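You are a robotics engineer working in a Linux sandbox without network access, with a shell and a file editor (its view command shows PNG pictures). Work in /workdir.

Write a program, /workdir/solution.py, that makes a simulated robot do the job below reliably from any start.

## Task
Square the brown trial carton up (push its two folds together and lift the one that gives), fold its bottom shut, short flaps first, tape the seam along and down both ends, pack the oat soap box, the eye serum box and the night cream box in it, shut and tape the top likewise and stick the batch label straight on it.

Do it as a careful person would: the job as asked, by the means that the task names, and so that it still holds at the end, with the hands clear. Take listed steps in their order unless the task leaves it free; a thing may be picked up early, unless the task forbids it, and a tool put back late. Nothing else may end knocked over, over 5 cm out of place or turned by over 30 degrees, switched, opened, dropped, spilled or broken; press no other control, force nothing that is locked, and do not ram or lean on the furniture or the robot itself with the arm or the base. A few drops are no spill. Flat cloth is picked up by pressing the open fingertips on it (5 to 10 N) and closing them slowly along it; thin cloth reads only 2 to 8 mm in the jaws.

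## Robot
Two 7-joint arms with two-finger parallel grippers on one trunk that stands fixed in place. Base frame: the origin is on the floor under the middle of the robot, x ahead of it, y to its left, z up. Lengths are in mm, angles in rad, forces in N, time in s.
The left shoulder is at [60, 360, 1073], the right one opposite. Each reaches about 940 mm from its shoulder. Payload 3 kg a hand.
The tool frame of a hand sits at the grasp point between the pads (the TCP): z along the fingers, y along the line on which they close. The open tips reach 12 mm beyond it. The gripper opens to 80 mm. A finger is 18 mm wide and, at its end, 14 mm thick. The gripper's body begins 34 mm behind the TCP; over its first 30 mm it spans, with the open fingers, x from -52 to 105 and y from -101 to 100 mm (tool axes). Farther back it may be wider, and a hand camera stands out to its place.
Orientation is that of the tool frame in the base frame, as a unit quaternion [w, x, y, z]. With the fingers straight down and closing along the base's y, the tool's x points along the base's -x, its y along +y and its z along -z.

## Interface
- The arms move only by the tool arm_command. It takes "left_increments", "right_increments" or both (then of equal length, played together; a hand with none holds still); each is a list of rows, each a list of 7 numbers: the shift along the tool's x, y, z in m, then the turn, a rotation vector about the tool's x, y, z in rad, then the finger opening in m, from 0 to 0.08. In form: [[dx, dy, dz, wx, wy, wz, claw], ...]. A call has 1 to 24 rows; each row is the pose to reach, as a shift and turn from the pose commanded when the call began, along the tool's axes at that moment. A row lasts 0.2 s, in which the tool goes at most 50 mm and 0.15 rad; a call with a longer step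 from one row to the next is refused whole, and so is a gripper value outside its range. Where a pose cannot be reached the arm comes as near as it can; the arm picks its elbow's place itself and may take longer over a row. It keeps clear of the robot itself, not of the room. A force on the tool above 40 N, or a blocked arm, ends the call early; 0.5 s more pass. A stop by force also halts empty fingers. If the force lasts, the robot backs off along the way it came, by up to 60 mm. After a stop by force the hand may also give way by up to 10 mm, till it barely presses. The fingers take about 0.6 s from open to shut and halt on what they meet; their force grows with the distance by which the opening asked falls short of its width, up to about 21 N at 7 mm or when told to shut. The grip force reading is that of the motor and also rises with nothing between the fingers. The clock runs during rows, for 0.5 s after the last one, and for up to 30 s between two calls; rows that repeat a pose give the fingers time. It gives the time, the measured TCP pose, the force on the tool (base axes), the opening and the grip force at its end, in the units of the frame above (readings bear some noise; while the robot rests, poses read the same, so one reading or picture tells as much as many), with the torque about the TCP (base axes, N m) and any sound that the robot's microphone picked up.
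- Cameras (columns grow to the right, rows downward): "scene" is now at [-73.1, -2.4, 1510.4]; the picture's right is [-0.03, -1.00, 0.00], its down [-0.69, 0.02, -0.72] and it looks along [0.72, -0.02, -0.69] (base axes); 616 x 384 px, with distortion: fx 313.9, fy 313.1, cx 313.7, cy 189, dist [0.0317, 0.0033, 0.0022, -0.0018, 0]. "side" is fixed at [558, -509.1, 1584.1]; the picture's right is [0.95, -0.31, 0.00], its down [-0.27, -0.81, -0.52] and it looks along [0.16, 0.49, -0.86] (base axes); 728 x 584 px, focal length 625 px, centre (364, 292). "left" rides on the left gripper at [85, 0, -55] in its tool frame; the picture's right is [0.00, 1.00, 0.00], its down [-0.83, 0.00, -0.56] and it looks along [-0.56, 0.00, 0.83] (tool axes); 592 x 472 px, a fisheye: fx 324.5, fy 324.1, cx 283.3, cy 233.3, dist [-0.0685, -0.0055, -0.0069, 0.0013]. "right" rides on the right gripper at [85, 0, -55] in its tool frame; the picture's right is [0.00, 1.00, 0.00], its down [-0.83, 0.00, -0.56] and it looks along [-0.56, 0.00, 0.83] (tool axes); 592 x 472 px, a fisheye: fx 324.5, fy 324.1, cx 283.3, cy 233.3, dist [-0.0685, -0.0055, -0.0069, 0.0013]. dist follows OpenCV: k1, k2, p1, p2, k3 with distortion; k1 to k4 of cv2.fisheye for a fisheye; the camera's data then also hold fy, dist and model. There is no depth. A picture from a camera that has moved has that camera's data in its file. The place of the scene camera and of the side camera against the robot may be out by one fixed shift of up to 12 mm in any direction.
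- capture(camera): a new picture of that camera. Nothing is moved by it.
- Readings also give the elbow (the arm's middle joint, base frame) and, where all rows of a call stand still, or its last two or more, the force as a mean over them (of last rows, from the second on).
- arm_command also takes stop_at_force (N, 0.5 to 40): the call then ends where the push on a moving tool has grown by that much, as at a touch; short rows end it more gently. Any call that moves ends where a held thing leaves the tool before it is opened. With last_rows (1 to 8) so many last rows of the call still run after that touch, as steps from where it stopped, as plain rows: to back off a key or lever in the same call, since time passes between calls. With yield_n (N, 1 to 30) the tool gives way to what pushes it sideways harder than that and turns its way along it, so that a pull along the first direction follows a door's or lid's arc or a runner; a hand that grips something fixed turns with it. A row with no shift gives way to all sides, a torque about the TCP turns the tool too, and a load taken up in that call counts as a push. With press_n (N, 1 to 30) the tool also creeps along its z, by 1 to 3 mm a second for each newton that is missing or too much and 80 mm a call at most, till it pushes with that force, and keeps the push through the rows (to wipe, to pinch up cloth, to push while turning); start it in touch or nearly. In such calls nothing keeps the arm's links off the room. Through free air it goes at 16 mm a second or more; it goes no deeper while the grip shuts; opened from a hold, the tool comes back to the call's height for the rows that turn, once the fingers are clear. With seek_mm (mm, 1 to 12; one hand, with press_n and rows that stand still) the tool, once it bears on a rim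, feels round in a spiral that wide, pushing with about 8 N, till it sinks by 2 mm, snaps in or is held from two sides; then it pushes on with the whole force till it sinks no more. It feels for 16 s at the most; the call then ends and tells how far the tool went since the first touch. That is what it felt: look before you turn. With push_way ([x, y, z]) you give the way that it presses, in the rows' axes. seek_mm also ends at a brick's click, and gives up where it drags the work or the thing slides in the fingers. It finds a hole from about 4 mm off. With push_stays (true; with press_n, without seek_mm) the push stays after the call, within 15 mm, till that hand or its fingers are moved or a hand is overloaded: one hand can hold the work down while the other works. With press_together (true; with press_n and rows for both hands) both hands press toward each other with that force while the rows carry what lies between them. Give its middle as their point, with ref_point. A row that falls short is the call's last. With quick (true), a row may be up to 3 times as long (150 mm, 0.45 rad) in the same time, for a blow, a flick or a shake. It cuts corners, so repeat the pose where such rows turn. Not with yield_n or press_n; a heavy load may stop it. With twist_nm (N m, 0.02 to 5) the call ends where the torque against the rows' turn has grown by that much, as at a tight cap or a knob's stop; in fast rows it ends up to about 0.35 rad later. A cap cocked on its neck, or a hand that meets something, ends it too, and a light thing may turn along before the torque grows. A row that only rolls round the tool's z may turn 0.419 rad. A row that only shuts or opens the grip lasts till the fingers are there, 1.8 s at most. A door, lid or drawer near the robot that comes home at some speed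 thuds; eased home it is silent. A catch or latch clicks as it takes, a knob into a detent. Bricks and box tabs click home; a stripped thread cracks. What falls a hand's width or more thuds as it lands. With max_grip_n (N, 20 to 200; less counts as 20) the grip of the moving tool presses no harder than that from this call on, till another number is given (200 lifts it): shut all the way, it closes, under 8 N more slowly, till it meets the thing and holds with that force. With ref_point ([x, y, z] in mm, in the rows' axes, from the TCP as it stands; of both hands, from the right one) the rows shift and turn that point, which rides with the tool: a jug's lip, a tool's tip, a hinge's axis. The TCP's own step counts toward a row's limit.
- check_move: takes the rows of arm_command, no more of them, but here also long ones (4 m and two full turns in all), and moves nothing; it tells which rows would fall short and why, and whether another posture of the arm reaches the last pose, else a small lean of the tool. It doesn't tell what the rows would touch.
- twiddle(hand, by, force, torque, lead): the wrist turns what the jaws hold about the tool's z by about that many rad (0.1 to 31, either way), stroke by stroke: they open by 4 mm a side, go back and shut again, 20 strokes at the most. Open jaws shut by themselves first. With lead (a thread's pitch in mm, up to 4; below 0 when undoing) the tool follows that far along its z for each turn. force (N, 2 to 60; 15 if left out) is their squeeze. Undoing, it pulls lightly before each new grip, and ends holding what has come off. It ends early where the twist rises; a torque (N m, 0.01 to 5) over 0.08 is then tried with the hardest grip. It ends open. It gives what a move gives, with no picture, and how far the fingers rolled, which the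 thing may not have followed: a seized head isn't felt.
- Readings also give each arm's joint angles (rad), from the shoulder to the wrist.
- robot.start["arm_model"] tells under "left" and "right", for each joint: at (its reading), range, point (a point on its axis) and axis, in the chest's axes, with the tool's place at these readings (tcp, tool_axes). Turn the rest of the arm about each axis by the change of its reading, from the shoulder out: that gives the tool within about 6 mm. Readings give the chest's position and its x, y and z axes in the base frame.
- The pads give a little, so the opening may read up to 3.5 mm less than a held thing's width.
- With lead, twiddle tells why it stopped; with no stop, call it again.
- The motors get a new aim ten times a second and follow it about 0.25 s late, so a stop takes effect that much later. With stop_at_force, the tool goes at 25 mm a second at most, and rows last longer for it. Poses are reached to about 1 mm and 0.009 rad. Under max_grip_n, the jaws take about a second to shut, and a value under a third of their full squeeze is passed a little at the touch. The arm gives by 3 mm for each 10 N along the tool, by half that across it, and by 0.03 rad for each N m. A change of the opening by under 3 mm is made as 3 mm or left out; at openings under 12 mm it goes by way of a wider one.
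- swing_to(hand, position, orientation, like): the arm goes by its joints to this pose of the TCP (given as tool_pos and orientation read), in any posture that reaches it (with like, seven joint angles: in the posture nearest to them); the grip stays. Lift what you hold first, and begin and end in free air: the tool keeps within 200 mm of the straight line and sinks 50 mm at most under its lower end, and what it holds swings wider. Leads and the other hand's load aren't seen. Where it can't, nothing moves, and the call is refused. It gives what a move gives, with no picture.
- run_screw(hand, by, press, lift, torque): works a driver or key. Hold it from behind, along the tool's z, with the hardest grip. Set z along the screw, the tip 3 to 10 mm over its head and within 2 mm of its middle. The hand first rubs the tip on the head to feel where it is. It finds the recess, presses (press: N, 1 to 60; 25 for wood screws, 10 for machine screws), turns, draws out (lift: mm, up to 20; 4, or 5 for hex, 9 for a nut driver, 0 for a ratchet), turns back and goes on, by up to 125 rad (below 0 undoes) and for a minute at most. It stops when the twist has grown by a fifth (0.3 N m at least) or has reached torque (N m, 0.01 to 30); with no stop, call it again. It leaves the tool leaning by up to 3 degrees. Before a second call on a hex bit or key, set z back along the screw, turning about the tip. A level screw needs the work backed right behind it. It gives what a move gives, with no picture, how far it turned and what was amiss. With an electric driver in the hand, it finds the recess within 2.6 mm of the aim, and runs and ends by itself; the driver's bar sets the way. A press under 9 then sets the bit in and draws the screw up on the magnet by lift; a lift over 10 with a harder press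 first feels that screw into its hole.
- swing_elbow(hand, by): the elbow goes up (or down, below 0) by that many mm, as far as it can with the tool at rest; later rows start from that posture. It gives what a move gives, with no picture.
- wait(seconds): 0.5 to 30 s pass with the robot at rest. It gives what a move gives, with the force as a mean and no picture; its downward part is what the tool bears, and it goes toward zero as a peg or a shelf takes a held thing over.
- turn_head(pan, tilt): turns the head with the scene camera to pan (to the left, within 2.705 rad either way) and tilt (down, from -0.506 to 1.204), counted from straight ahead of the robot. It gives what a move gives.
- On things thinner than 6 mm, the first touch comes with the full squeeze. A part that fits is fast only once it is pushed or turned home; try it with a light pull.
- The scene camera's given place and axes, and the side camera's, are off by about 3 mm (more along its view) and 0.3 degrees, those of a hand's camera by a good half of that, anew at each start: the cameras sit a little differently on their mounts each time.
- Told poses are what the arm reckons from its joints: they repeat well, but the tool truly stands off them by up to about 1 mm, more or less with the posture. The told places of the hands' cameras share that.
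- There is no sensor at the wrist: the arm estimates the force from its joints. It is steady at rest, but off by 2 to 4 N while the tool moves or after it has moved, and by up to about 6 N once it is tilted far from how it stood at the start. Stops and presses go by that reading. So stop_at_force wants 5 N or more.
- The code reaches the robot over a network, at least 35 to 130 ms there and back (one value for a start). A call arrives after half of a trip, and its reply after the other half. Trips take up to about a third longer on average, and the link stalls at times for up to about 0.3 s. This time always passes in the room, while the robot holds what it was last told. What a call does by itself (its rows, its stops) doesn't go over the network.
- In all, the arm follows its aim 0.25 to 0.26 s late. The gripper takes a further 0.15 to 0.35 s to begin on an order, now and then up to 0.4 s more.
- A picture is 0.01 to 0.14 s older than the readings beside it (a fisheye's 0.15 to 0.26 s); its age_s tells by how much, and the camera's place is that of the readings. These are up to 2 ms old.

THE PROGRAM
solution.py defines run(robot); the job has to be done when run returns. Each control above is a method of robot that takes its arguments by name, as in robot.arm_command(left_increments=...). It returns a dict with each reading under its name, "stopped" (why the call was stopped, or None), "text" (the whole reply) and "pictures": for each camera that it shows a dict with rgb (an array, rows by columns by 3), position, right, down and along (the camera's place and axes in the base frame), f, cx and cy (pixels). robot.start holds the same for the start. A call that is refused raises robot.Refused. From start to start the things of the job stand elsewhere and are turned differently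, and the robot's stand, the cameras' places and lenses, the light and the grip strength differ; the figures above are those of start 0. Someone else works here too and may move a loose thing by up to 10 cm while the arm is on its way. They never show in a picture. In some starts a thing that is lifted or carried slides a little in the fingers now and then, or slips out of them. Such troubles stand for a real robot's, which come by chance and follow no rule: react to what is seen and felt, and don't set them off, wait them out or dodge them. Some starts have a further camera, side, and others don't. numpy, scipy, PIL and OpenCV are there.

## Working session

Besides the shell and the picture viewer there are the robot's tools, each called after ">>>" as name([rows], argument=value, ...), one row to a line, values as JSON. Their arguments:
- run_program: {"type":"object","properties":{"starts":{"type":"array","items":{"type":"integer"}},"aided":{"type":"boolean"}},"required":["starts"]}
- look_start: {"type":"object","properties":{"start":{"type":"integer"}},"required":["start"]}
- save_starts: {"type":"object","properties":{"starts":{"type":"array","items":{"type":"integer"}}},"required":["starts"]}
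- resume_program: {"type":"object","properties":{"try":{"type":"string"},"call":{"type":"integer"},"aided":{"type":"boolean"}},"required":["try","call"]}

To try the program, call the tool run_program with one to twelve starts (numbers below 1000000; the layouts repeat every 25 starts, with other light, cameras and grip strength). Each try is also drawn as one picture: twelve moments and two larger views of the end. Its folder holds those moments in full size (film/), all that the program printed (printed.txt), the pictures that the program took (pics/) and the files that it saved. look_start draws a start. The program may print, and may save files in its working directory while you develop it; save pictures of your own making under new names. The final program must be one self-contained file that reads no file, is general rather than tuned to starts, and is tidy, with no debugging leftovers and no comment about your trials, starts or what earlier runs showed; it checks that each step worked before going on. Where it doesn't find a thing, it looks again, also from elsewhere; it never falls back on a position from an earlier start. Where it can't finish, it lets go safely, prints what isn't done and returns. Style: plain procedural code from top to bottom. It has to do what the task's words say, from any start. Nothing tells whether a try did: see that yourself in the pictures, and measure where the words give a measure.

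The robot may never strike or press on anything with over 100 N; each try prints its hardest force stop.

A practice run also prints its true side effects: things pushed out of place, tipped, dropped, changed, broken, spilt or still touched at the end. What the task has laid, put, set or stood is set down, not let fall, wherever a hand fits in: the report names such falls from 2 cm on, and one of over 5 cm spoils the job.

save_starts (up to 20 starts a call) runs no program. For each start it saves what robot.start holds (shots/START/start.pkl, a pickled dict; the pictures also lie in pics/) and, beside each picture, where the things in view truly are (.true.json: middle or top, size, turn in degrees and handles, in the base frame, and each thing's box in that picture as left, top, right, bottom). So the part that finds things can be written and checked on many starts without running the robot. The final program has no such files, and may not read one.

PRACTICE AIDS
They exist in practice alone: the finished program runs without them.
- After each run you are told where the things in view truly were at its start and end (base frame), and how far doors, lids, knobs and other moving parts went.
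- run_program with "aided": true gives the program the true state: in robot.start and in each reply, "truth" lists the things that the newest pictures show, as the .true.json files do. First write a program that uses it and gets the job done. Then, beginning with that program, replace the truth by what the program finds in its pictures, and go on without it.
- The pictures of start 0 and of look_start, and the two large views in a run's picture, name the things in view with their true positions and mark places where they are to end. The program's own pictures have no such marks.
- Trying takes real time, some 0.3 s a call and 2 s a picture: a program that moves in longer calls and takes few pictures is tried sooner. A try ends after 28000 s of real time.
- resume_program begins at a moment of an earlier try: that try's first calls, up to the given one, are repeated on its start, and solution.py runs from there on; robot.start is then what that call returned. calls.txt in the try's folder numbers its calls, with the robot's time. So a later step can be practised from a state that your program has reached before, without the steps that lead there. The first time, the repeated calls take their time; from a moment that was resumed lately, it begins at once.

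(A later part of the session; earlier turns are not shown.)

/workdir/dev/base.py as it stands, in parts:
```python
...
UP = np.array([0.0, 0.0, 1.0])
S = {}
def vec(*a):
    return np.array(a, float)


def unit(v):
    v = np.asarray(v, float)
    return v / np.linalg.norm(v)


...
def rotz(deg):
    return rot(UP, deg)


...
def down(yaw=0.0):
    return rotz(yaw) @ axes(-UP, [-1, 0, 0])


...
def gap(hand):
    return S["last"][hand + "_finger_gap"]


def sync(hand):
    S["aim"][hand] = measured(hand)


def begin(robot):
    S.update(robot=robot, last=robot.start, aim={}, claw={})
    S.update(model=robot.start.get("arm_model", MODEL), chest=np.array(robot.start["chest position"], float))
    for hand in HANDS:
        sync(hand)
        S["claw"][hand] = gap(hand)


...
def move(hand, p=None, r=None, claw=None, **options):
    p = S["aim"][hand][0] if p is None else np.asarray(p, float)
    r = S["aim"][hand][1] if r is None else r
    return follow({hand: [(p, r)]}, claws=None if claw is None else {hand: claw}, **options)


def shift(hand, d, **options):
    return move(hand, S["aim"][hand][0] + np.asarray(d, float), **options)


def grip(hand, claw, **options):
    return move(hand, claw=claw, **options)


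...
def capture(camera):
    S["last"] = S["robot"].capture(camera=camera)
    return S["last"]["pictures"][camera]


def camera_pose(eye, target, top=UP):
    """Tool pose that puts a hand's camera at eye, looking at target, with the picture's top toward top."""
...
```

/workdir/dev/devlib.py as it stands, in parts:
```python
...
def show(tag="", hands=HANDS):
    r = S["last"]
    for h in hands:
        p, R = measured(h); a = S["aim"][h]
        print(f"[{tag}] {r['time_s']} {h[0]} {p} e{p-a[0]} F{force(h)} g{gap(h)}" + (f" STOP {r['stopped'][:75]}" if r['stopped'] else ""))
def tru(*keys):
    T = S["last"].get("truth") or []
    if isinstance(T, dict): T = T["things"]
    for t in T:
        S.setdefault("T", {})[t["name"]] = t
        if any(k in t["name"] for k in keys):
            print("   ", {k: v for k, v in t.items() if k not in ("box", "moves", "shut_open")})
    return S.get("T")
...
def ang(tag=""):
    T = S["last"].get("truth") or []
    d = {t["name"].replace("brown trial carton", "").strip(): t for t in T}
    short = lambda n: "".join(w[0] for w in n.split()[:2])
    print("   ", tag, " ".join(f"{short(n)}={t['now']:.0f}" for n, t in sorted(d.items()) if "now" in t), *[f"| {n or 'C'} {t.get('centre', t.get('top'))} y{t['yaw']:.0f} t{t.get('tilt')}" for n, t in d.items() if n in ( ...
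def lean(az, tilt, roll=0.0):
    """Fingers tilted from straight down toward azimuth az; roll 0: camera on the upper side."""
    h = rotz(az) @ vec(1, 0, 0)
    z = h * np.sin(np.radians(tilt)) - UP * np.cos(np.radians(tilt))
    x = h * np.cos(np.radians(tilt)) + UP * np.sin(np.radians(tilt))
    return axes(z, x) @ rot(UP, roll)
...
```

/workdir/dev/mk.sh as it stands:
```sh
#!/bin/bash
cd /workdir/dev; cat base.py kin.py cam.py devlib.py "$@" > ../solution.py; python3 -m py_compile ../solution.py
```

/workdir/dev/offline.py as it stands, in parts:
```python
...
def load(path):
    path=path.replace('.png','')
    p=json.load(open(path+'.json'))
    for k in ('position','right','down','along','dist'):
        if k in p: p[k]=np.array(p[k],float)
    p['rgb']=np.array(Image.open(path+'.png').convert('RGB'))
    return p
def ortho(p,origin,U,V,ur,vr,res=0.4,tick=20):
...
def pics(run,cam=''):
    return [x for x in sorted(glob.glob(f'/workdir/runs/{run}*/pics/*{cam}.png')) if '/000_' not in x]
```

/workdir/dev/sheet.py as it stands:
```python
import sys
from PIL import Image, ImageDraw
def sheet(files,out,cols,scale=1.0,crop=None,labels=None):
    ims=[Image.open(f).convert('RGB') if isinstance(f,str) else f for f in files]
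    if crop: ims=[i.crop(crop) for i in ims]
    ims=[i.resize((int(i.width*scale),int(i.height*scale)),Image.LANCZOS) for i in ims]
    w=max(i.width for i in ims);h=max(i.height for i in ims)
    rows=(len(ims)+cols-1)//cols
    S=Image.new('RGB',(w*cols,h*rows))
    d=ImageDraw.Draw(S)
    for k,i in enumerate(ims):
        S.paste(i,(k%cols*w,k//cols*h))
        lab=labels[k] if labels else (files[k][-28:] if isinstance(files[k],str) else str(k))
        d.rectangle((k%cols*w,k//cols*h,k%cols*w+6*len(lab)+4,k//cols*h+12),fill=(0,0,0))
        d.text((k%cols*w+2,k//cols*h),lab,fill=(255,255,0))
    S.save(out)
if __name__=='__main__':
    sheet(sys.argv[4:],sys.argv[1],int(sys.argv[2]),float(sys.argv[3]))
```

```bash
cd /workdir/dev
python3 - <<'E'
exec(open('offline.py').read())
ims=[]
L=[0,1,4,9,12,13,14,18,19,20,22,24]
for s in L:
    p=load(f'/workdir/shots/{s}/pics/000_scene')
    ims.append(ortho(p,[0,0,730],[0,1,0],[1,0,0],(900,-620),(1300,480),2.5,100))
sheet(ims,'/tmp/a.png',3,labels=[str(s) for s in L])
E
```

```text
(no output)
```

View /tmp/a.png

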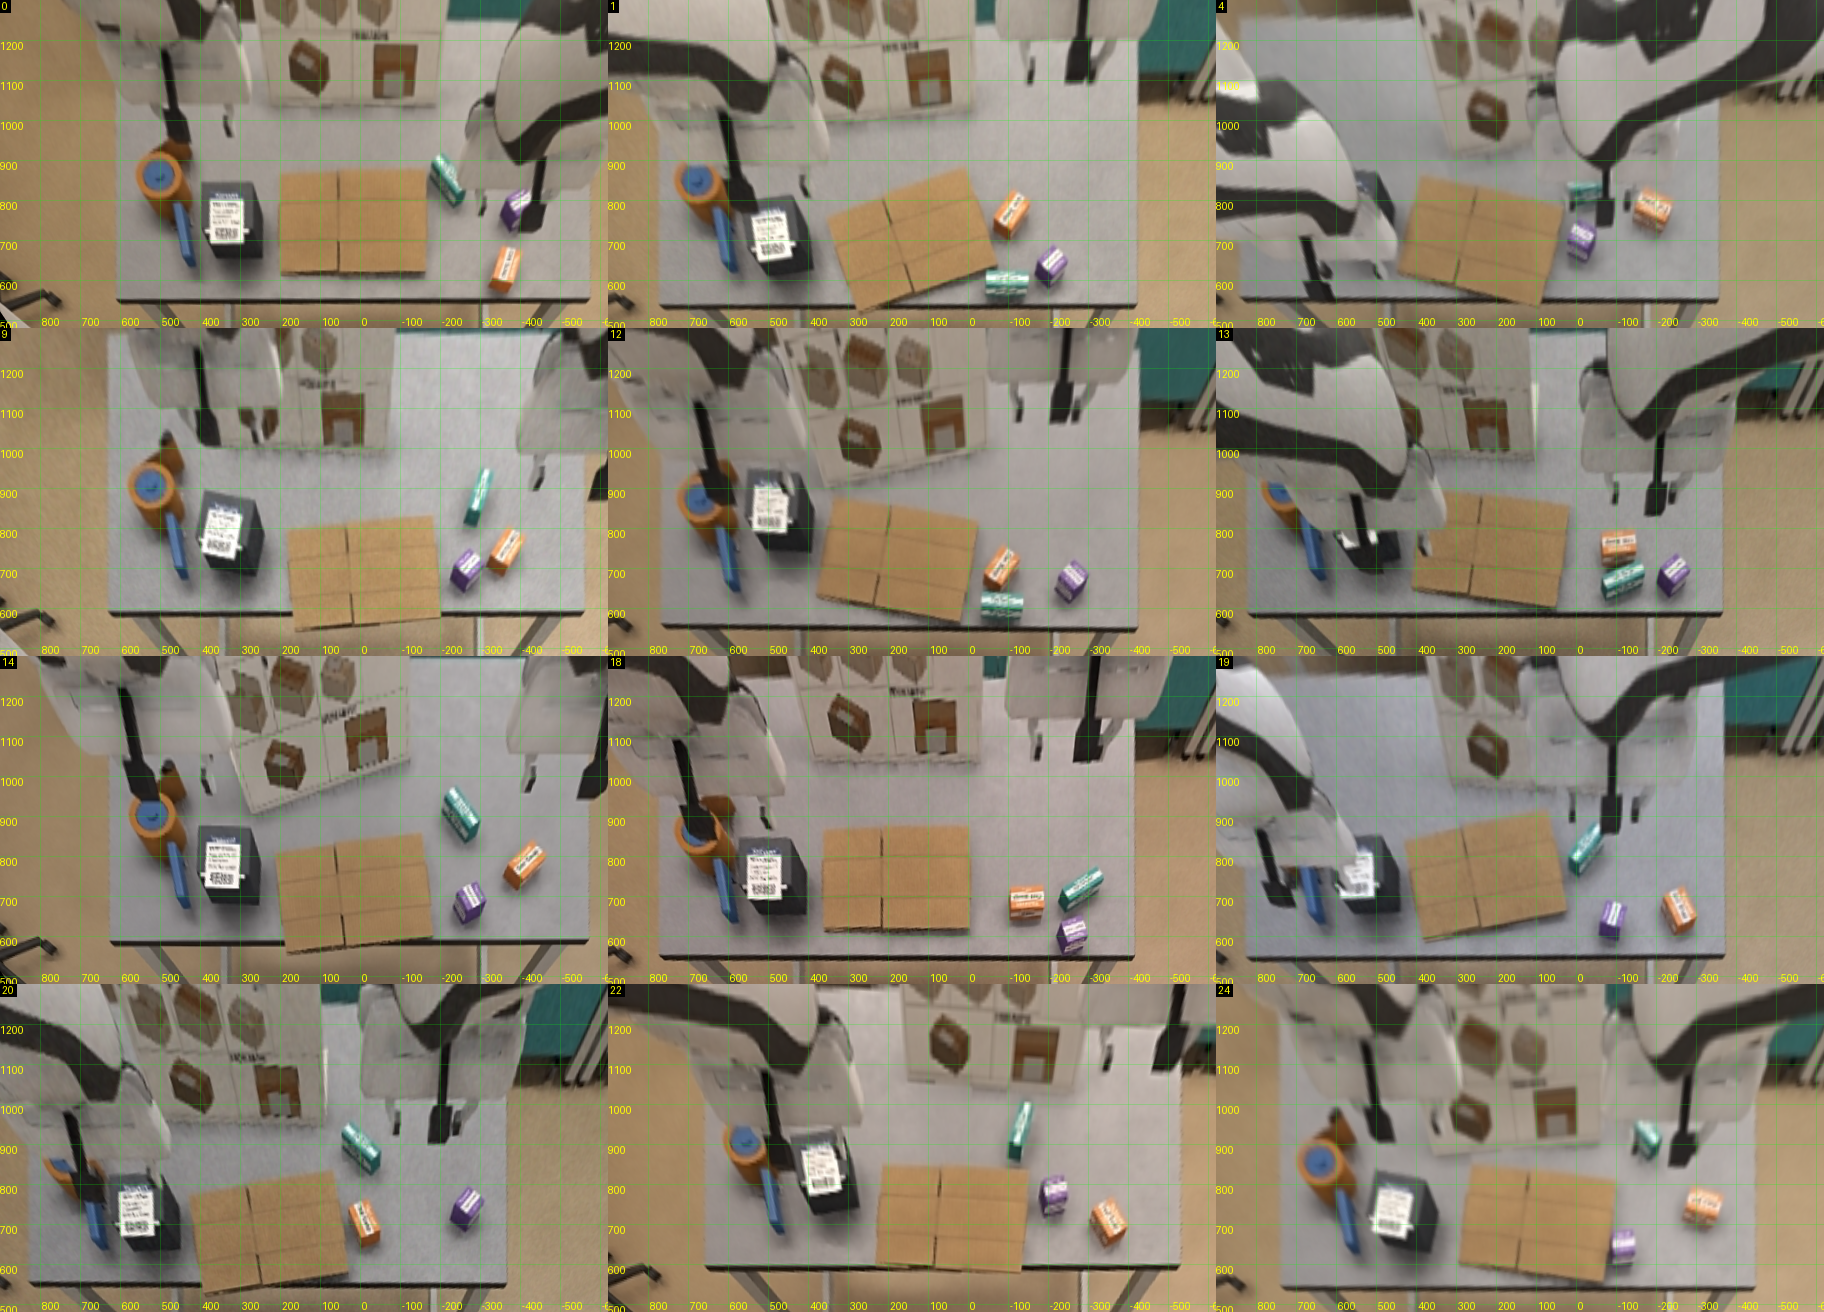

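```bash
cd /workdir/dev
cat >> devlib.py <<'E'
def descend(hand, z, above=20, n=5):
    p = S["aim"][hand][0]
    move(hand, [p[0], p[1], z + above], step=20)
    return move(hand, [p[0], p[1], z - 10], stop_at_force=n)
def carton():
    T = tru(); t = T["brown trial carton inside"]; yaw = t["yaw"] + 90
    return np.array(t["top"]) + rotz(yaw) @ vec(45, 0, 0), yaw
def push_way(hand, d):
    return [float(v) for v in S["aim"][hand][1].T @ unit(d)]
E
cat > e1.py <<'E'
def run(robot):
    begin(robot)
    move("right", [730, -294, 850], down(-31), claw=80)
    move("right", [730, -294, 755], step=20); grip("right", 0); shift("right", [0,0,70]); move("right", [720, -480, 825], down(0)); move("right", [720, -480, 755.5], step=10); grip("right", 80); shift("right", [0,0,120])
    move("left", [735, 100, 900], down(0), claw=80)
    descend("left", 754)
    shift("left", [-50, -125, 0], step=10, press_n=8); sync("left"); show("drag", ["left"])
    shift("left", [0, 0, 120]); capture("side"); ang()
    c, yaw = carton()
    x, y = c[:2]
    RL = lean(-90, 20, 180)
    RR = lean(90, 15, 180)
    move("left", [x, y + 130, 900], down(0), claw=0)
    move("left", [x, y + 130, 900], RL)
    descend("left", 744); show("table", ["left"])
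    shift("left", [0, 0, 1.5]); shift("left", [0, -8, 0], step=5); show("stop", ["left"])
    move("right", [x-50, y - 260 - 25, 900], down(0), claw=0)
    move("right", [x, y - 260 - 25, 900], RR)
    descend("right", 744); show("table", ["right"])
    shift("right", [0, 0, 1.5])
    shift("right", [0, 45, 0], stop_at_force=6); show("touch"); capture("side"); ang()
    p0 = S["aim"]["right"][0]
    for a in (5, 10, 20, 30):
        p = S["aim"]["right"][0].copy(); p[2] = p0[2] + 150 * np.sin(np.radians(a))
        move("right", p, step=2, press_n=6, push_way=push_way("right", [0,1,0])); sync("right"); show(f"a{a}"); capture("side"); ang()
E
./mk.sh e1.py
```

```text
(no output)
```

>>> run_program(starts=[2], aided=true)

```text
start 2: the program ran to its end; ended at 55 s after 35 calls; force stops 0; side effects: none; picture: runs/007_start2/film.png
truly, at the start (base frame, mm): brown trial carton middle [735.0, 105.0, 732.0], turned -90.0 degrees; oat soap box middle [617.0, -418.0, 745.0], turned -3.0 degrees; brown trial carton inside top [690.0, 105.0, 808.0], turned -90.0 degrees; eye serum box middle [833.0, -316.0, 747.0], turned 118.0 degrees; night cream box middle [730.0, -294.0, 750.0], turned 59.0 degrees; batch label middle [675.0, 315.0, 805.0], turned -90.0 degrees; brown trial carton left bottom flap middle [650.0, 140.0, 738.0], turned to 0.0 degrees (shut 90.0, open 0.0); brown trial carton front bottom flap middle [646.0, 105.0, 732.0], turned to 0.0 degrees (shut 90.0, open 0.0); label feeder middle [701.0, 315.0, 767.0], turned -90.0 degrees; brown trial carton left wall middle [735.0, 140.0, 738.0], turned to 2.0 degrees (shut 90.0, open 0.0); brown trial carton back bottom flap middle [646.0, -45.0, 741.0], turned to 0.0 degrees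 (shut 90.0, open 0.0); brown trial carton right bottom flap middle [650.0, -80.0, 734.0], turned to -0.0 degrees (shut 90.0, open 0.0); brown trial carton back wall middle [735.0, -45.0, 741.0], turned to 178.0 degrees (shut 90.0, open 0.0); brown trial carton left top flap middle [820.0, 140.0, 738.0], turned to 0.0 degrees (shut 90.0, open 0.0); brown trial carton front top flap middle [824.0, 105.0, 732.0], turned to 0.0 degrees (shut 90.0, open 0.0)
truly, at the end (base frame, mm): oat soap box middle [617.0, -418.0, 745.0], turned -3.0 degrees; brown trial carton inside top [646.0, -11.0, 808.0], turned -90.0 degrees; eye serum box middle [833.0, -316.0, 747.0], turned 118.0 degrees; night cream box middle [733.0, -304.0, 750.0], turned 69.0 degrees; batch label middle [675.0, 315.0, 805.0], turned -90.0 degrees; brown trial carton left wall middle [690.0, 24.0, 738.0], turned to 2.0 degrees (shut 90.0, open 0.0); brown trial carton back wall middle [690.0, -161.0, 741.0], turned to 178.0 degrees (shut 90.0, open 0.0); brown trial carton right wall middle [690.0, -197.0, 734.0], turned to 2.0 degrees (shut 90.0, open 0.0); brown trial carton left bottom flap middle [605.0, 24.0, 738.0], turned to 0.0 degrees (shut 90.0, open 0.0); brown trial carton left top flap middle [775.0, 24.0, 738.0], turned to 0.0 degrees (shut 90.0, open 0.0); brown trial carton right bottom flap middle [605.0, -196.0, 734.0], turned to -0.0 degrees (shut 90.0, open 0.0); brown trial carton right top flap middle [775.0, -196.0, 734.0], turned to -0.0 degrees (shut 90.0, open 0.0); brown trial carton back bottom flap middle [601.0, -161.0, 741.0], turned to 0.0 degrees (shut 90.0, open 0.0); brown trial carton back top flap middle [779.0, -161.0, 741.0], turned to 0.0 degrees (shut 90.0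, open 0.0); brown trial carton front bottom flap middle [601.0, -11.0, 732.0], turned to 0.0 degrees (shut 90.0, open 0.0); brown trial carton front top flap middle [779.0, -11.0, 732.0], turned to 0.0 degrees (shut 90.0, open 0.0)
truly, parts that move: brown trial carton left bottom flap turns from 90 (shut) to 0 (open) degrees: 0 at the start, 0 to 0 on the way, 0 at the end; brown trial carton front bottom flap turns from 90 (shut) to 0 (open) degrees: 0 at the start, 0 to 0 on the way, 0 at the end; brown trial carton left wall turns from 90 (shut) to 0 (open) degrees: 2 at the start, 2 to 2 on the way, 2 at the end; brown trial carton back bottom flap turns from 90 (shut) to 0 (open) degrees: 0 at the start, 0 to 0 on the way, 0 at the end; brown trial carton right bottom flap turns from 90 (shut) to 0 (open) degrees: -0 at the start, -0 to -0 on the way, -0 at the end; brown trial carton back wall turns from 90 (shut) to 0 (open) degrees: 178 at the start, 178 to 178 on the way, 178 at the end; brown trial carton left top flap turns from 90 (shut) to 0 (open) degrees: 0 at the start, 0 to 0 on the way, 0 at the end; brown trial carton front top flap turns from 90 (shut) to 0 (open) degrees: 0 at the start, 0 to 0 on the way, 0 at the end
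[drag] 22.2 l [687.8 -24.6 754.7] e[0. 0. 0.] F[1.1 3.7 7.4] g79.5
     bb=0 bt=0 bw=178 fb=0 ft=0 lb=0 lt=0 lw=2 rb=-0 | C [690.0, -11.0, 732.0] y-90 t0 | inside [646.0, -11.0, 808.0] y-90 tNone
[table] 31.6 l [688.7 118.8 744.7] e[0. 0. 0.] F[-0.1 -0.1 -0.1] g0.0 STOP stopped in row 1 (left hand): the force on the tool changed by as much as w
[stop] 33.4 l [688.4 110.9 745.6] e[-0.3  0.1 -0.6] F[-0.6  0.9 -1.1] g0.0
[table] 41.1 r [ 690.  -296.1  766.8] e[0. 0. 0.] F[-1.5 -0.3  1.5] g0.0 STOP stopped in row 1 (right hand): the force on the tool changed by as much as 
[touch] 44.2 l [688.5 110.9 745.6] e[-0.2  0.1 -0.6] F[-0.7  0.3 -1.3] g0.0
[touch] 44.2 r [ 690.1 -250.9  768.2] e[ 0.1  0.2 -0.1] F[-1.1 -1.1  0.4] g0.0
     bb=0 bt=0 bw=178 fb=0 ft=0 lb=0 lt=0 lw=2 rb=-0 | inside [646.0, -11.0, 808.0] y-90 tNone
[a5] 46.3 l [688.6 111.  745.5] e[-0.1  0.2 -0.7] F[-0.4  0.2 -1.4] g0.0
[a5] 46.3 r [ 689.8 -243.   780.9] e[0. 0. 0.] F[ 1.6 -0.5  0.3] g0.0
     bb=0 bt=0 bw=178 fb=0 ft=0 lb=0 lt=0 lw=2 rb=-0 | inside [646.0, -11.0, 808.0] y-90 tNone
[a10] 48.3 l [688.6 110.9 745.5] e[-0.1  0.1 -0.7] F[-0.4  0.3 -1.4] g0.0
[a10] 48.3 r [ 690.6 -231.4  794.6] e[0. 0. 0.] F[-0.8  1.  -0.3] g0.0
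     bb=0 bt=0 bw=178 fb=0 ft=0 lb=0 lt=0 lw=2 rb=-0 | inside [646.0, -11.0, 808.0] y-90 tNone
[a20] 51.6 l [688.6 110.9 745.6] e[-0.1  0.1 -0.6] F[-0.7  0.3 -1.4] g0.0
[a20] 51.6 r [ 690.2 -210.8  819.2] e[0. 0. 0.] F[-1.1 -2.   0.3] g0.0
     bb=0 bt=0 bw=178 fb=0 ft=0 lb=0 lt=0 lw=2 rb=-0 | inside [646.0, -11.0, 808.0] y-90 tNone
[a30] 54.8 l [688.6 110.9 745.5] e[-0.1  0.1 -0.7] F[-0.4  0.3 -1.4] g0.0
[a30] 54.8 r [ 690.  -196.5  843.6] e[0. 0. 0.] F[ 0.2 -3.5 -1.4] g0.0
     bb=0 bt=0 bw=178 fb=0 ft=0 lb=0 lt=0 lw=2 rb=-0 | inside [646.0, -11.0, 808.0] y-90 tNone
```

```bash
cd /workdir/dev; head -12 ../runs/007_start2/calls.txt; python3 - <<'E'
exec(open('offline.py').read())
f=sorted(glob.glob('../runs/007_start2/film/*'))
sheet(f[1:4]+pics('007','side')[:2],'/tmp/a.png',3,0.9)
E
```

```text
1 2.4 s arm_command
2 4.0 s arm_command
3 5.9 s arm_command
4 7.0 s arm_command
5 8.6 s arm_command
6 10.6 s arm_command
7 12.0 s arm_command
8 13.1 s arm_command
9 15.1 s arm_command
10 17.1 s arm_command
11 18.8 s arm_command
12 22.2 s arm_command
```

View /tmp/a.png

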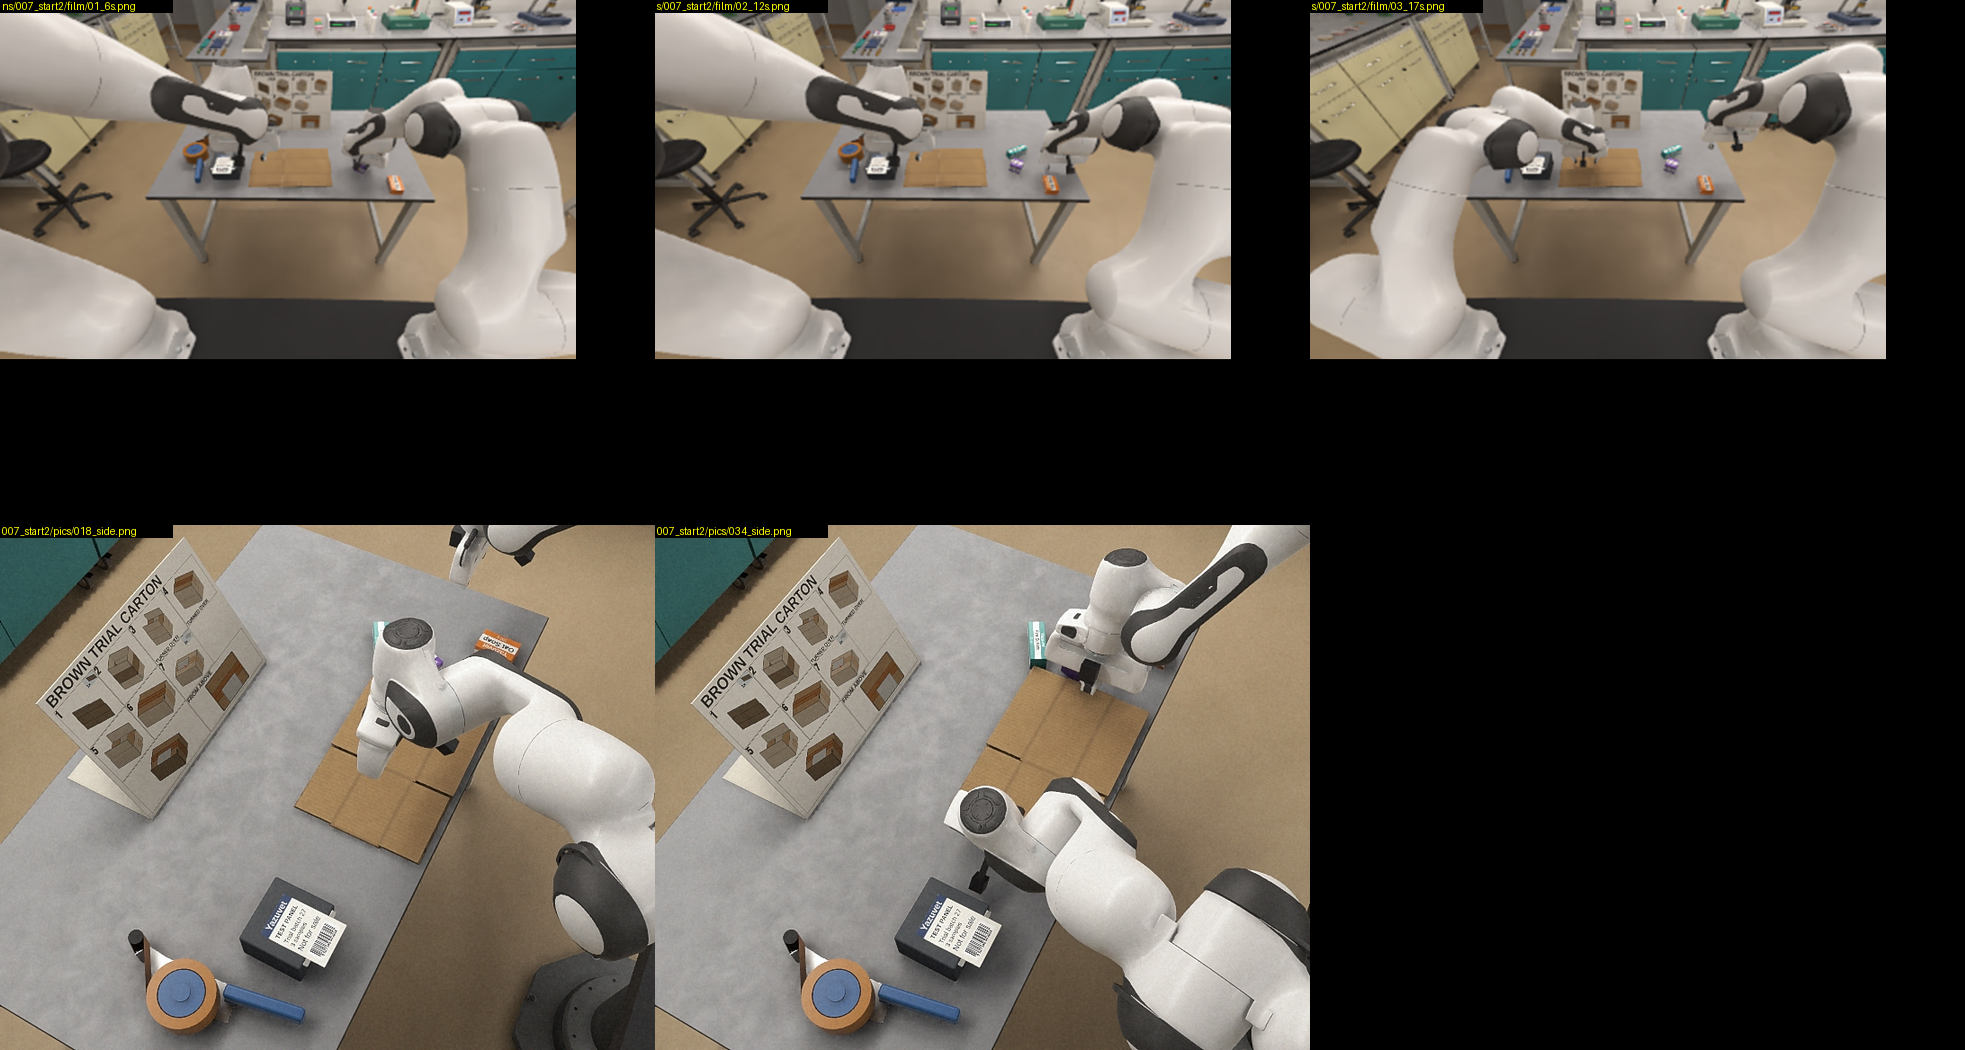

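```bash
cd /workdir/dev; cat > e2.py <<'E'
def run(robot):
    begin(robot)
    show("at", ["right"]); capture("right")
    grip("right", 0); show("grip", ["right"]); print(S["last"]["right_gripper_force"]); capture("right")
    shift("right", [0,0,70]); show("lift", ["right"]); print(S["last"]["text"][-300:]); capture("right")
E
./mk.sh e2.py
```

```text
(no output)
```

>>> resume_program(try="007_start2", call=2, aided=true)

```text
start 2: the program ran to its end; ended at 7 s after 5 calls; force stops 0; side effects: none; picture: runs/008_start2/film.png
truly, at the start (base frame, mm): brown trial carton middle [735.0, 105.0, 732.0], turned -90.0 degrees; oat soap box middle [617.0, -418.0, 745.0], turned -3.0 degrees; brown trial carton inside top [690.0, 105.0, 808.0], turned -90.0 degrees; eye serum box middle [833.0, -316.0, 747.0], turned 118.0 degrees; night cream box middle [730.0, -294.0, 750.0], turned 59.0 degrees; batch label middle [675.0, 315.0, 805.0], turned -90.0 degrees; brown trial carton left bottom flap middle [650.0, 140.0, 738.0], turned to 0.0 degrees (shut 90.0, open 0.0); brown trial carton front bottom flap middle [646.0, 105.0, 732.0], turned to 0.0 degrees (shut 90.0, open 0.0); label feeder middle [701.0, 315.0, 767.0], turned -90.0 degrees; brown trial carton left wall middle [735.0, 140.0, 738.0], turned to 2.0 degrees (shut 90.0, open 0.0); brown trial carton back bottom flap middle [646.0, -45.0, 741.0], turned to 0.0 degrees (shut 90.0, open 0.0); brown trial carton right bottom flap middle [650.0, -80.0, 734.0], turned to -0.0 degrees (shut 90.0, open 0.0); brown trial carton back wall middle [735.0, -45.0, 741.0], turned to 178.0 degrees (shut 90.0, open 0.0); brown trial carton left top flap middle [820.0, 140.0,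 738.0], turned to 0.0 degrees (shut 90.0, open 0.0); brown trial carton front top flap middle [824.0, 105.0, 732.0], turned to 0.0 degrees (shut 90.0, open 0.0)
truly, at the end (base frame, mm): brown trial carton middle [735.0, 105.0, 732.0], turned -90.0 degrees; oat soap box middle [617.0, -418.0, 745.0], turned -3.0 degrees; brown trial carton inside top [690.0, 105.0, 808.0], turned -90.0 degrees; eye serum box middle [833.0, -316.0, 747.0], turned 118.0 degrees; night cream box middle [729.0, -295.0, 750.0], turned 61.0 degrees; batch label middle [675.0, 315.0, 805.0], turned -90.0 degrees; brown trial carton right wall middle [735.0, -80.0, 734.0], turned to 2.0 degrees (shut 90.0, open 0.0); brown trial carton right bottom flap middle [650.0, -80.0, 734.0], turned to -0.0 degrees (shut 90.0, open 0.0); brown trial carton right top flap middle [820.0, -80.0, 734.0], turned to -0.0 degrees (shut 90.0, open 0.0); brown trial carton back wall middle [735.0, -45.0, 741.0], turned to 178.0 degrees (shut 90.0, open 0.0); brown trial carton back bottom flap middle [646.0, -45.0, 741.0], turned to 0.0 degrees (shut 90.0, open 0.0); brown trial carton back top flap middle [824.0, -45.0, 741.0], turned to 0.0 degrees (shut 90.0, open 0.0); brown trial carton left bottom flap middle [650.0, 140.0, 738.0], turned to 0.0 degrees (shut 90.0, open 0.0); brown trial carton front bottom flap middle [646.0, 105.0, 732.0], turned to 0.0 degrees (shut 90.0, open 0.0); label feeder middle [701.0, 315.0, 767.0], turned -90.0 degrees; brown trial carton left wall middle [735.0, 140.0, 738.0], turned to 2.0 degrees (shut 90.0, open 0.0)
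truly, parts that move: brown trial carton left bottom flap turns from 90 (shut) to 0 (open) degrees: 0 at the start, 0 to 0 on the way, 0 at the end; brown trial carton front bottom flap turns from 90 (shut) to 0 (open) degrees: 0 at the start, 0 to 0 on the way, 0 at the end; brown trial carton left wall turns from 90 (shut) to 0 (open) degrees: 2 at the start, 2 to 2 on the way, 2 at the end; brown trial carton back bottom flap turns from 90 (shut) to 0 (open) degrees: 0 at the start, 0 to 0 on the way, 0 at the end; brown trial carton right bottom flap turns from 90 (shut) to 0 (open) degrees: -0 at the start, -0 to -0 on the way, -0 at the end; brown trial carton back wall turns from 90 (shut) to 0 (open) degrees: 178 at the start, 178 to 178 on the way, 178 at the end; brown trial carton left top flap turns from 90 (shut) to 0 (open) degrees: 0 at the start, 0 to 0 on the way, 0 at the end; brown trial carton front top flap turns from 90 (shut) to 0 (open) degrees: 0 at the start, 0 to 0 on the way, 0 at the end
[at] 4.0 r [ 730.4 -293.9  755.4] e[0. 0. 0.] F[ 1.3 -1.5  0.2] g80.1
[grip] 6.0 r [ 730.3 -293.8  754.9] e[-0.1  0.1 -0.5] F[ 0.6 -0.8  0.6] g47.3
28.1
[lift] 7.2 r [ 729.8 -293.9  825.1] e[0. 0. 0.] F[-2.9 -0.7 -0.9] g9.0 STOP stopped in row 2 (right hand): the held thing left the tool; the commanded 
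joints allow a turn about the tool's z of: [1.92, -4.712]
chest position: [-0.2, -0.0, 1072.9]
chest axes: [[1.0, 0.0, 0.0002], [0.0, 1.0, 0.0], [-0.0002, 0.0, 1.0]]
head pan, tilt: [0.017, 0.808]
stopped in row 2 (right hand): the held thing left the tool; the commanded pose is now the measured one
```

```bash
cd /workdir/dev; python3 - <<'E'
exec(open('offline.py').read())
sheet(pics('008','right'),'/tmp/a.png',3,1.0)
E
```

```text
(no output)
```

View /tmp/a.png

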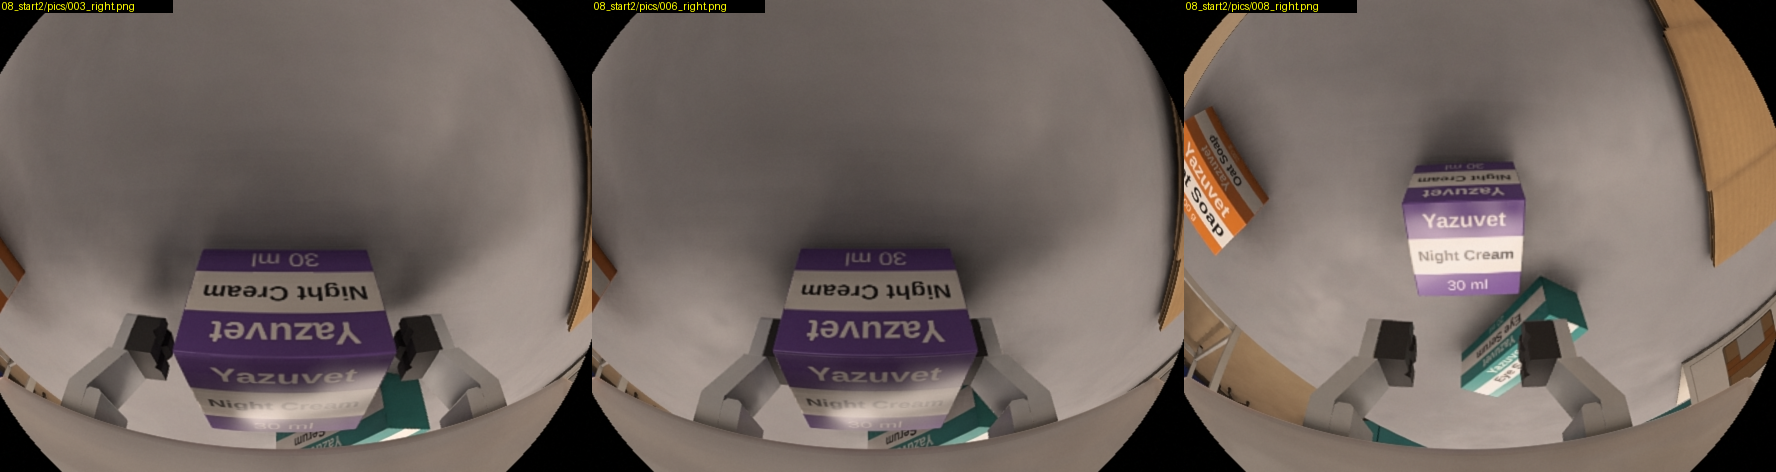

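```bash
cd /workdir/dev
cat >> devlib.py <<'E'
def tmove_box(name, to, yaw=0):
    for k in range(3):
        capture("side"); t = tru()[name]
        y = t["yaw"]; w = t["size"][1]
        y = (y + 45) % 90 - 45 if t["size"][0] == w else (y + 90) % 180 - 90
        c = np.array(t["centre"]); c[2] = 750
        move("right", c + [0, 0, 90], down(y), claw=80)
        move("right", c, step=20); grip("right", w - 6); show("grip", ["right"])
        shift("right", [0, 0, 60], step=15); show("lift", ["right"])
        if gap("right") > w - 5.5 and not S["last"]["stopped"]: break
    move("right", [to[0], to[1], 810], down(yaw)); move("right", [to[0], to[1], 750.5], step=10); grip("right", 80); shift("right", [0,0,120])
E
python3 - <<'E'
s=open('e1.py').read()
a=s.index('    move("right", [730, -294, 850]'); b=s.index('    move("left", [735, 100, 900]')
s=s[:a]+'    tmove_box("night cream box", (720, -490))\n'+s[b:]
s=s.replace('shift("left", [-50, -125, 0]','shift("left", [-50, -110, 0]')
open('e1.py','w').write(s)
E
./mk.sh e1.py
```

```text
(no output)
```

>>> run_program(starts=[2], aided=true)

```text
start 2: the program ran to its end; ended at 54 s after 36 calls; force stops 0; side effects: none; picture: runs/009_start2/film.png
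truly, at the start (base frame, mm): brown trial carton middle [735.0, 105.0, 732.0], turned -90.0 degrees; oat soap box middle [617.0, -418.0, 745.0], turned -3.0 degrees; brown trial carton inside top [690.0, 105.0, 808.0], turned -90.0 degrees; eye serum box middle [833.0, -316.0, 747.0], turned 118.0 degrees; night cream box middle [730.0, -294.0, 750.0], turned 59.0 degrees; batch label middle [675.0, 315.0, 805.0], turned -90.0 degrees; brown trial carton left bottom flap middle [650.0, 140.0, 738.0], turned to 0.0 degrees (shut 90.0, open 0.0); brown trial carton front bottom flap middle [646.0, 105.0, 732.0], turned to 0.0 degrees (shut 90.0, open 0.0); label feeder middle [701.0, 315.0, 767.0], turned -90.0 degrees; brown trial carton left wall middle [735.0, 140.0, 738.0], turned to 2.0 degrees (shut 90.0, open 0.0); brown trial carton back bottom flap middle [646.0, -45.0, 741.0], turned to 0.0 degrees (shut 90.0, open 0.0); brown trial carton right bottom flap middle [650.0, -80.0, 734.0], turned to -0.0 degrees (shut 90.0, open 0.0); brown trial carton back wall middle [735.0, -45.0, 741.0], turned to 178.0 degrees (shut 90.0, open 0.0); brown trial carton left top flap middle [820.0, 140.0, 738.0], turned to 0.0 degrees (shut 90.0, open 0.0); brown trial carton front top flap middle [824.0, 105.0, 732.0], turned to 0.0 degrees (shut 90.0, open 0.0)
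truly, at the end (base frame, mm): oat soap box middle [617.0, -418.0, 745.0], turned -3.0 degrees; brown trial carton inside top [647.0, 36.0, 808.0], turned -89.0 degrees; eye serum box middle [833.0, -316.0, 747.0], turned 118.0 degrees; night cream box middle [720.0, -490.0, 750.0], turned 90.0 degrees; batch label middle [675.0, 315.0, 805.0], turned -90.0 degrees; brown trial carton left wall middle [691.0, 71.0, 738.0], turned to 2.0 degrees (shut 90.0, open 0.0); brown trial carton right wall middle [694.0, -149.0, 734.0], turned to 2.0 degrees (shut 90.0, open 0.0); brown trial carton left bottom flap middle [606.0, 70.0, 738.0], turned to 0.0 degrees (shut 90.0, open 0.0); brown trial carton back wall middle [693.0, -114.0, 741.0], turned to 178.0 degrees (shut 90.0, open 0.0); brown trial carton left top flap middle [776.0, 72.0, 738.0], turned to 0.0 degrees (shut 90.0, open 0.0); brown trial carton right bottom flap middle [609.0, -150.0, 734.0], turned to -0.0 degrees (shut 90.0, open 0.0); brown trial carton front bottom flap middle [603.0, 35.0, 732.0], turned to 0.0 degrees (shut 90.0, open 0.0); brown trial carton right top flap middle [779.0, -148.0, 734.0], turned to -0.0 degrees (shut 90.0, open 0.0); brown trial carton front top flap middle [781.0, 37.0, 732.0], turned to 0.0 degrees (shut 90.0, open 0.0); brown trial carton back bottom flap middle [604.0, -115.0, 741.0], turned to 0.0 degrees (shut 90.0, open 0.0); brown trial carton back top flap middle [782.0, -113.0, 741.0], turned to 0.0 degrees (shut 90.0, open 0.0)
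truly, parts that move: brown trial carton left bottom flap turns from 90 (shut) to 0 (open) degrees: 0 at the start, 0 to 0 on the way, 0 at the end; brown trial carton front bottom flap turns from 90 (shut) to 0 (open) degrees: 0 at the start, 0 to 0 on the way, 0 at the end; brown trial carton left wall turns from 90 (shut) to 0 (open) degrees: 2 at the start, 2 to 2 on the way, 2 at the end; brown trial carton back bottom flap turns from 90 (shut) to 0 (open) degrees: 0 at the start, 0 to 0 on the way, 0 at the end; brown trial carton right bottom flap turns from 90 (shut) to 0 (open) degrees: -0 at the start, -0 to -0 on the way, -0 at the end; brown trial carton back wall turns from 90 (shut) to 0 (open) degrees: 178 at the start, 178 to 178 on the way, 178 at the end; brown trial carton left top flap turns from 90 (shut) to 0 (open) degrees: 0 at the start, 0 to 0 on the way, 0 at the end; brown trial carton front top flap turns from 90 (shut) to 0 (open) degrees: 0 at the start, 0 to 0 on the way, 0 at the end
[grip] 5.2 r [ 730.1 -294.1  750.3] e[ 0.1 -0.1  0.3] F[ 1.3 -1.3  0.2] g50.7
[lift] 6.6 r [ 730.1 -294.3  809.7] e[ 0.1 -0.3 -0.3] F[ 0.4  0.2 -1. ] g50.7
[drag] 21.2 l [687.2  -9.4 755. ] e[0. 0. 0.] F[0.6 5.2 9.2] g79.5
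     bb=0 bt=0 bw=178 fb=0 ft=0 lb=0 lt=0 lw=2 rb=-0 | C [687.0, 1.0, 732.0] y-88 t0 | inside [642.0, 0.0, 808.0] y-88 tNone
[table] 29.7 l [687.4 130.4 769.1] e[0. 0. 0.] F[-1.1  0.5 -0.8] g0.0 STOP stopped in row 1 (left hand): the force on the tool changed by as much as w
[stop] 31.4 l [687.5 123.2 770.2] e[ 0.1  0.8 -0.4] F[-0.1  0.9 -0.8] g0.0
[table] 40.1 r [ 687.  -284.5  744.2] e[0. 0. 0.] F[-1.9 -2.3  2.7] g0.0 STOP stopped in row 1 (right hand): the force on the tool changed by as much as 
[touch] 43.2 l [687.6 123.4 770.3] e[ 0.2  1.  -0.3] F[-0.7  0.6 -1. ] g0.0
[touch] 43.2 r [ 686.8 -238.3  745.2] e[-0.2  1.2 -0.5] F[-0.7 -2.3  0. ] g0.0
     bb=0 bt=0 bw=178 fb=0 ft=0 lb=0 lt=0 lw=2 rb=-0 | inside [647.0, 33.0, 808.0] y-89 tNone
[a5] 45.3 l [687.6 123.4 770.3] e[ 0.2  1.  -0.3] F[-0.6  0.7 -1. ] g0.0
[a5] 45.3 r [ 686.8 -230.   758.5] e[0. 0. 0.] F[-1.1 -2.   0.8] g0.0
     bb=0 bt=0 bw=178 fb=0 ft=0 lb=0 lt=0 lw=2 rb=-0 | inside [647.0, 36.0, 808.0] y-89 tNone
[a10] 47.3 l [687.6 123.4 770.3] e[ 0.2  1.  -0.3] F[-0.6  0.7 -0.9] g0.0
[a10] 47.3 r [ 686.7 -216.9  772. ] e[0. 0. 0.] F[-1.1 -1.8  0.4] g0.0
     bb=0 bt=0 bw=178 fb=0 ft=0 lb=0 lt=0 lw=2 rb=-0 | inside [647.0, 36.0, 808.0] y-89 tNone
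[a20] 50.6 l [687.6 123.4 770.3] e[ 0.2  1.  -0.3] F[-0.7  0.6 -1.1] g0.0
[a20] 50.6 r [ 686.2 -199.5  796.5] e[0. 0. 0.] F[-1.6 -1.2 -0.4] g0.0
     bb=0 bt=0 bw=178 fb=0 ft=0 lb=0 lt=0 lw=2 rb=-0 | inside [647.0, 36.0, 808.0] y-89 tNone
[a30] 53.9 l [687.6 123.4 770.3] e[ 0.2  1.  -0.3] F[-0.7  0.6 -1. ] g0.0
[a30] 53.9 r [ 687.2 -182.8  821.3] e[0. 0. 0.] F[-0.5 -1.8  0.7] g0.0
     bb=0 bt=0 bw=178 fb=0 ft=0 lb=0 lt=0 lw=2 rb=-0 | inside [647.0, 36.0, 808.0] y-89 tNone
```

```bash
cd /workdir/dev; cat > e2.py <<'E'
def run(robot):
    begin(robot)
    move("left", [500, 200, 1000], down(0), claw=30)
    p, r = camera_pose(vec(500, -130, 1060), vec(500, 200, 1060), -UP)
    print(p, r)
    move("right", [500, -200, 1000], down(90)); move("right", p - [0, 40, 0], r); show(); capture("right")
    move("left", r=down(90)); capture("right"); show()
    move("left", r=down(-90), claw=80); capture("right"); show()
E
./mk.sh e2.py
```

```text
(no output)
```

>>> run_program(starts=[0])

```text
start 0: the program crashed; ended at 10 s after 6 calls; force stops 0; side effects: none; picture: runs/010_start0/film.png
truly, at the start (base frame, mm): brown trial carton middle [735.0, 105.0, 732.0], turned -90.0 degrees; oat soap box middle [609.0, -346.0, 745.0], turned 164.0 degrees; brown trial carton inside top [690.0, 105.0, 808.0], turned -90.0 degrees; eye serum box middle [826.0, -206.0, 747.0], turned -142.0 degrees; night cream box middle [751.0, -374.0, 750.0], turned -60.0 degrees; batch label middle [675.0, 315.0, 805.0], turned -90.0 degrees; label feeder middle [701.0, 315.0, 767.0], turned -90.0 degrees; brown trial carton left bottom flap middle [650.0, 140.0, 738.0], turned to 0.0 degrees (shut 90.0, open 0.0); brown trial carton left wall middle [735.0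, 140.0, 738.0], turned to 2.0 degrees (shut 90.0, open 0.0); brown trial carton front bottom flap middle [646.0, 105.0, 732.0], turned to 0.0 degrees (shut 90.0, open 0.0); blue tape gun middle [764.0, 469.0, 759.0], turned 10.0 degrees; brown trial carton left top flap middle [820.0, 140.0, 738.0], turned to 0.0 degrees (shut 90.0, open 0.0); brown trial carton right bottom flap middle [650.0, -80.0, 734.0], turned to -0.0 degrees (shut 90.0, open 0.0); brown trial carton back bottom flap middle [646.0, -45.0, 741.0], turned to 0.0 degrees (shut 90.0, open 0.0); brown trial carton front top flap middle [824.0, 105.0, 732.0], turned to 0.0 degrees (shut 90.0, open 0.0); brown trial carton right wall middle [735.0, -80.0, 734.0], turned to 2.0 degrees (shut 90.0, open 0.0)
truly, at the end (base frame, mm): brown trial carton middle [735.0, 105.0, 732.0], turned -90.0 degrees; oat soap box middle [609.0, -346.0, 745.0], turned 164.0 degrees; brown trial carton inside top [690.0, 105.0, 808.0], turned -90.0 degrees; eye serum box middle [826.0, -206.0, 747.0], turned -142.0 degrees; night cream box middle [751.0, -374.0, 750.0], turned -60.0 degrees; batch label middle [675.0, 315.0, 805.0], turned -90.0 degrees; brown trial carton left bottom flap middle [650.0, 140.0, 738.0], turned to 0.0 degrees (shut 90.0, open 0.0); brown trial carton front bottom flap middle [646.0, 105.0, 732.0], turned to 0.0 degrees (shut 90.0, open 0.0); label feeder middle [701.0, 315.0, 767.0], turned -90.0 degrees; brown trial carton left wall middle [735.0, 140.0, 738.0], turned to 2.0 degrees (shut 90.0, open 0.0); brown trial carton back bottom flap middle [646.0, -45.0, 741.0], turned to 0.0 degrees (shut 90.0, open 0.0); brown trial carton right bottom flap middle [650.0, -80.0, 734.0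], turned to -0.0 degrees (shut 90.0, open 0.0); brown trial carton left top flap middle [820.0, 140.0, 738.0], turned to 0.0 degrees (shut 90.0, open 0.0); brown trial carton back wall middle [735.0, -45.0, 741.0], turned to 178.0 degrees (shut 90.0, open 0.0); brown trial carton front top flap middle [824.0, 105.0, 732.0], turned to 0.0 degrees (shut 90.0, open 0.0); brown trial carton right wall middle [735.0, -80.0, 734.0], turned to 2.0 degrees (shut 90.0, open 0.0)
truly, parts that move: brown trial carton left bottom flap turns from 90 (shut) to 0 (open) degrees: 0 at the start, 0 to 0 on the way, 0 at the end; brown trial carton left wall turns from 90 (shut) to 0 (open) degrees: 2 at the start, 2 to 2 on the way, 2 at the end; brown trial carton front bottom flap turns from 90 (shut) to 0 (open) degrees: 0 at the start, 0 to 0 on the way, 0 at the end; brown trial carton left top flap turns from 90 (shut) to 0 (open) degrees: 0 at the start, 0 to 0 on the way, 0 at the end; brown trial carton right bottom flap turns from 90 (shut) to 0 (open) degrees: -0 at the start, -0 to -0 on the way, -0 at the end; brown trial carton back bottom flap turns from 90 (shut) to 0 (open) degrees: 0 at the start, 0 to 0 on the way, 0 at the end; brown trial carton front top flap turns from 90 (shut) to 0 (open) degrees: 0 at the start, 0 to 0 on the way, 0 at the end; brown trial carton right wall turns from 90 (shut) to 0 (open) degrees: 2 at the start, 2 to 2 on the way, 2 at the end
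[ 500.   -36.8 1099.4] [[ 0.  -1.   0. ]
 [-0.6  0.   0.8]
 [-0.8  0.  -0.6]]
[] 6.8 l [500.6 199.7 999.7] e[ 0.6 -0.3 -0.3] F[-0.1 -0.2  1. ] g30.0
[] 6.8 r [ 500.1  -77.  1099.4] e[ 0.1 -0.2 -0. ] F[ 1.3 -1.5  0.4] g80.0
Traceback (most recent call last):
  File "solution.py", line 296, in run
    move("left", r=down(90)); capture("right"); show()
                                                ~~~~^^
  File "solution.py", line 245, in show
    p, R = measured(h); a = S["aim"][h]
           ~~~~~~~~^^^
  File "solution.py", line 40, in measured
    w, x, y, z = r[hand + "_orientation"]
                 ~^^^^^^^^^^^^^^^^^^^^^^^
KeyError: 'left_orientation'
```

```bash
cd /workdir/dev; python3 - <<'E'
s=open('base.py').read()
s=s.replace('''    S["last"] = S["robot"].capture(camera=camera)
    return S["last"]["pictures"][camera]''','''    S["shot"] = S["robot"].capture(camera=camera)
    return S["shot"]["pictures"][camera]''')
open('base.py','w').write(s)
s=open('devlib.py').read()
s=s.replace('S["last"].get("truth")','S.get("shot", S["last"]).get("truth")')
open('devlib.py','w').write(s)
E
./mk.sh e2.py
```

```text
(no output)
```

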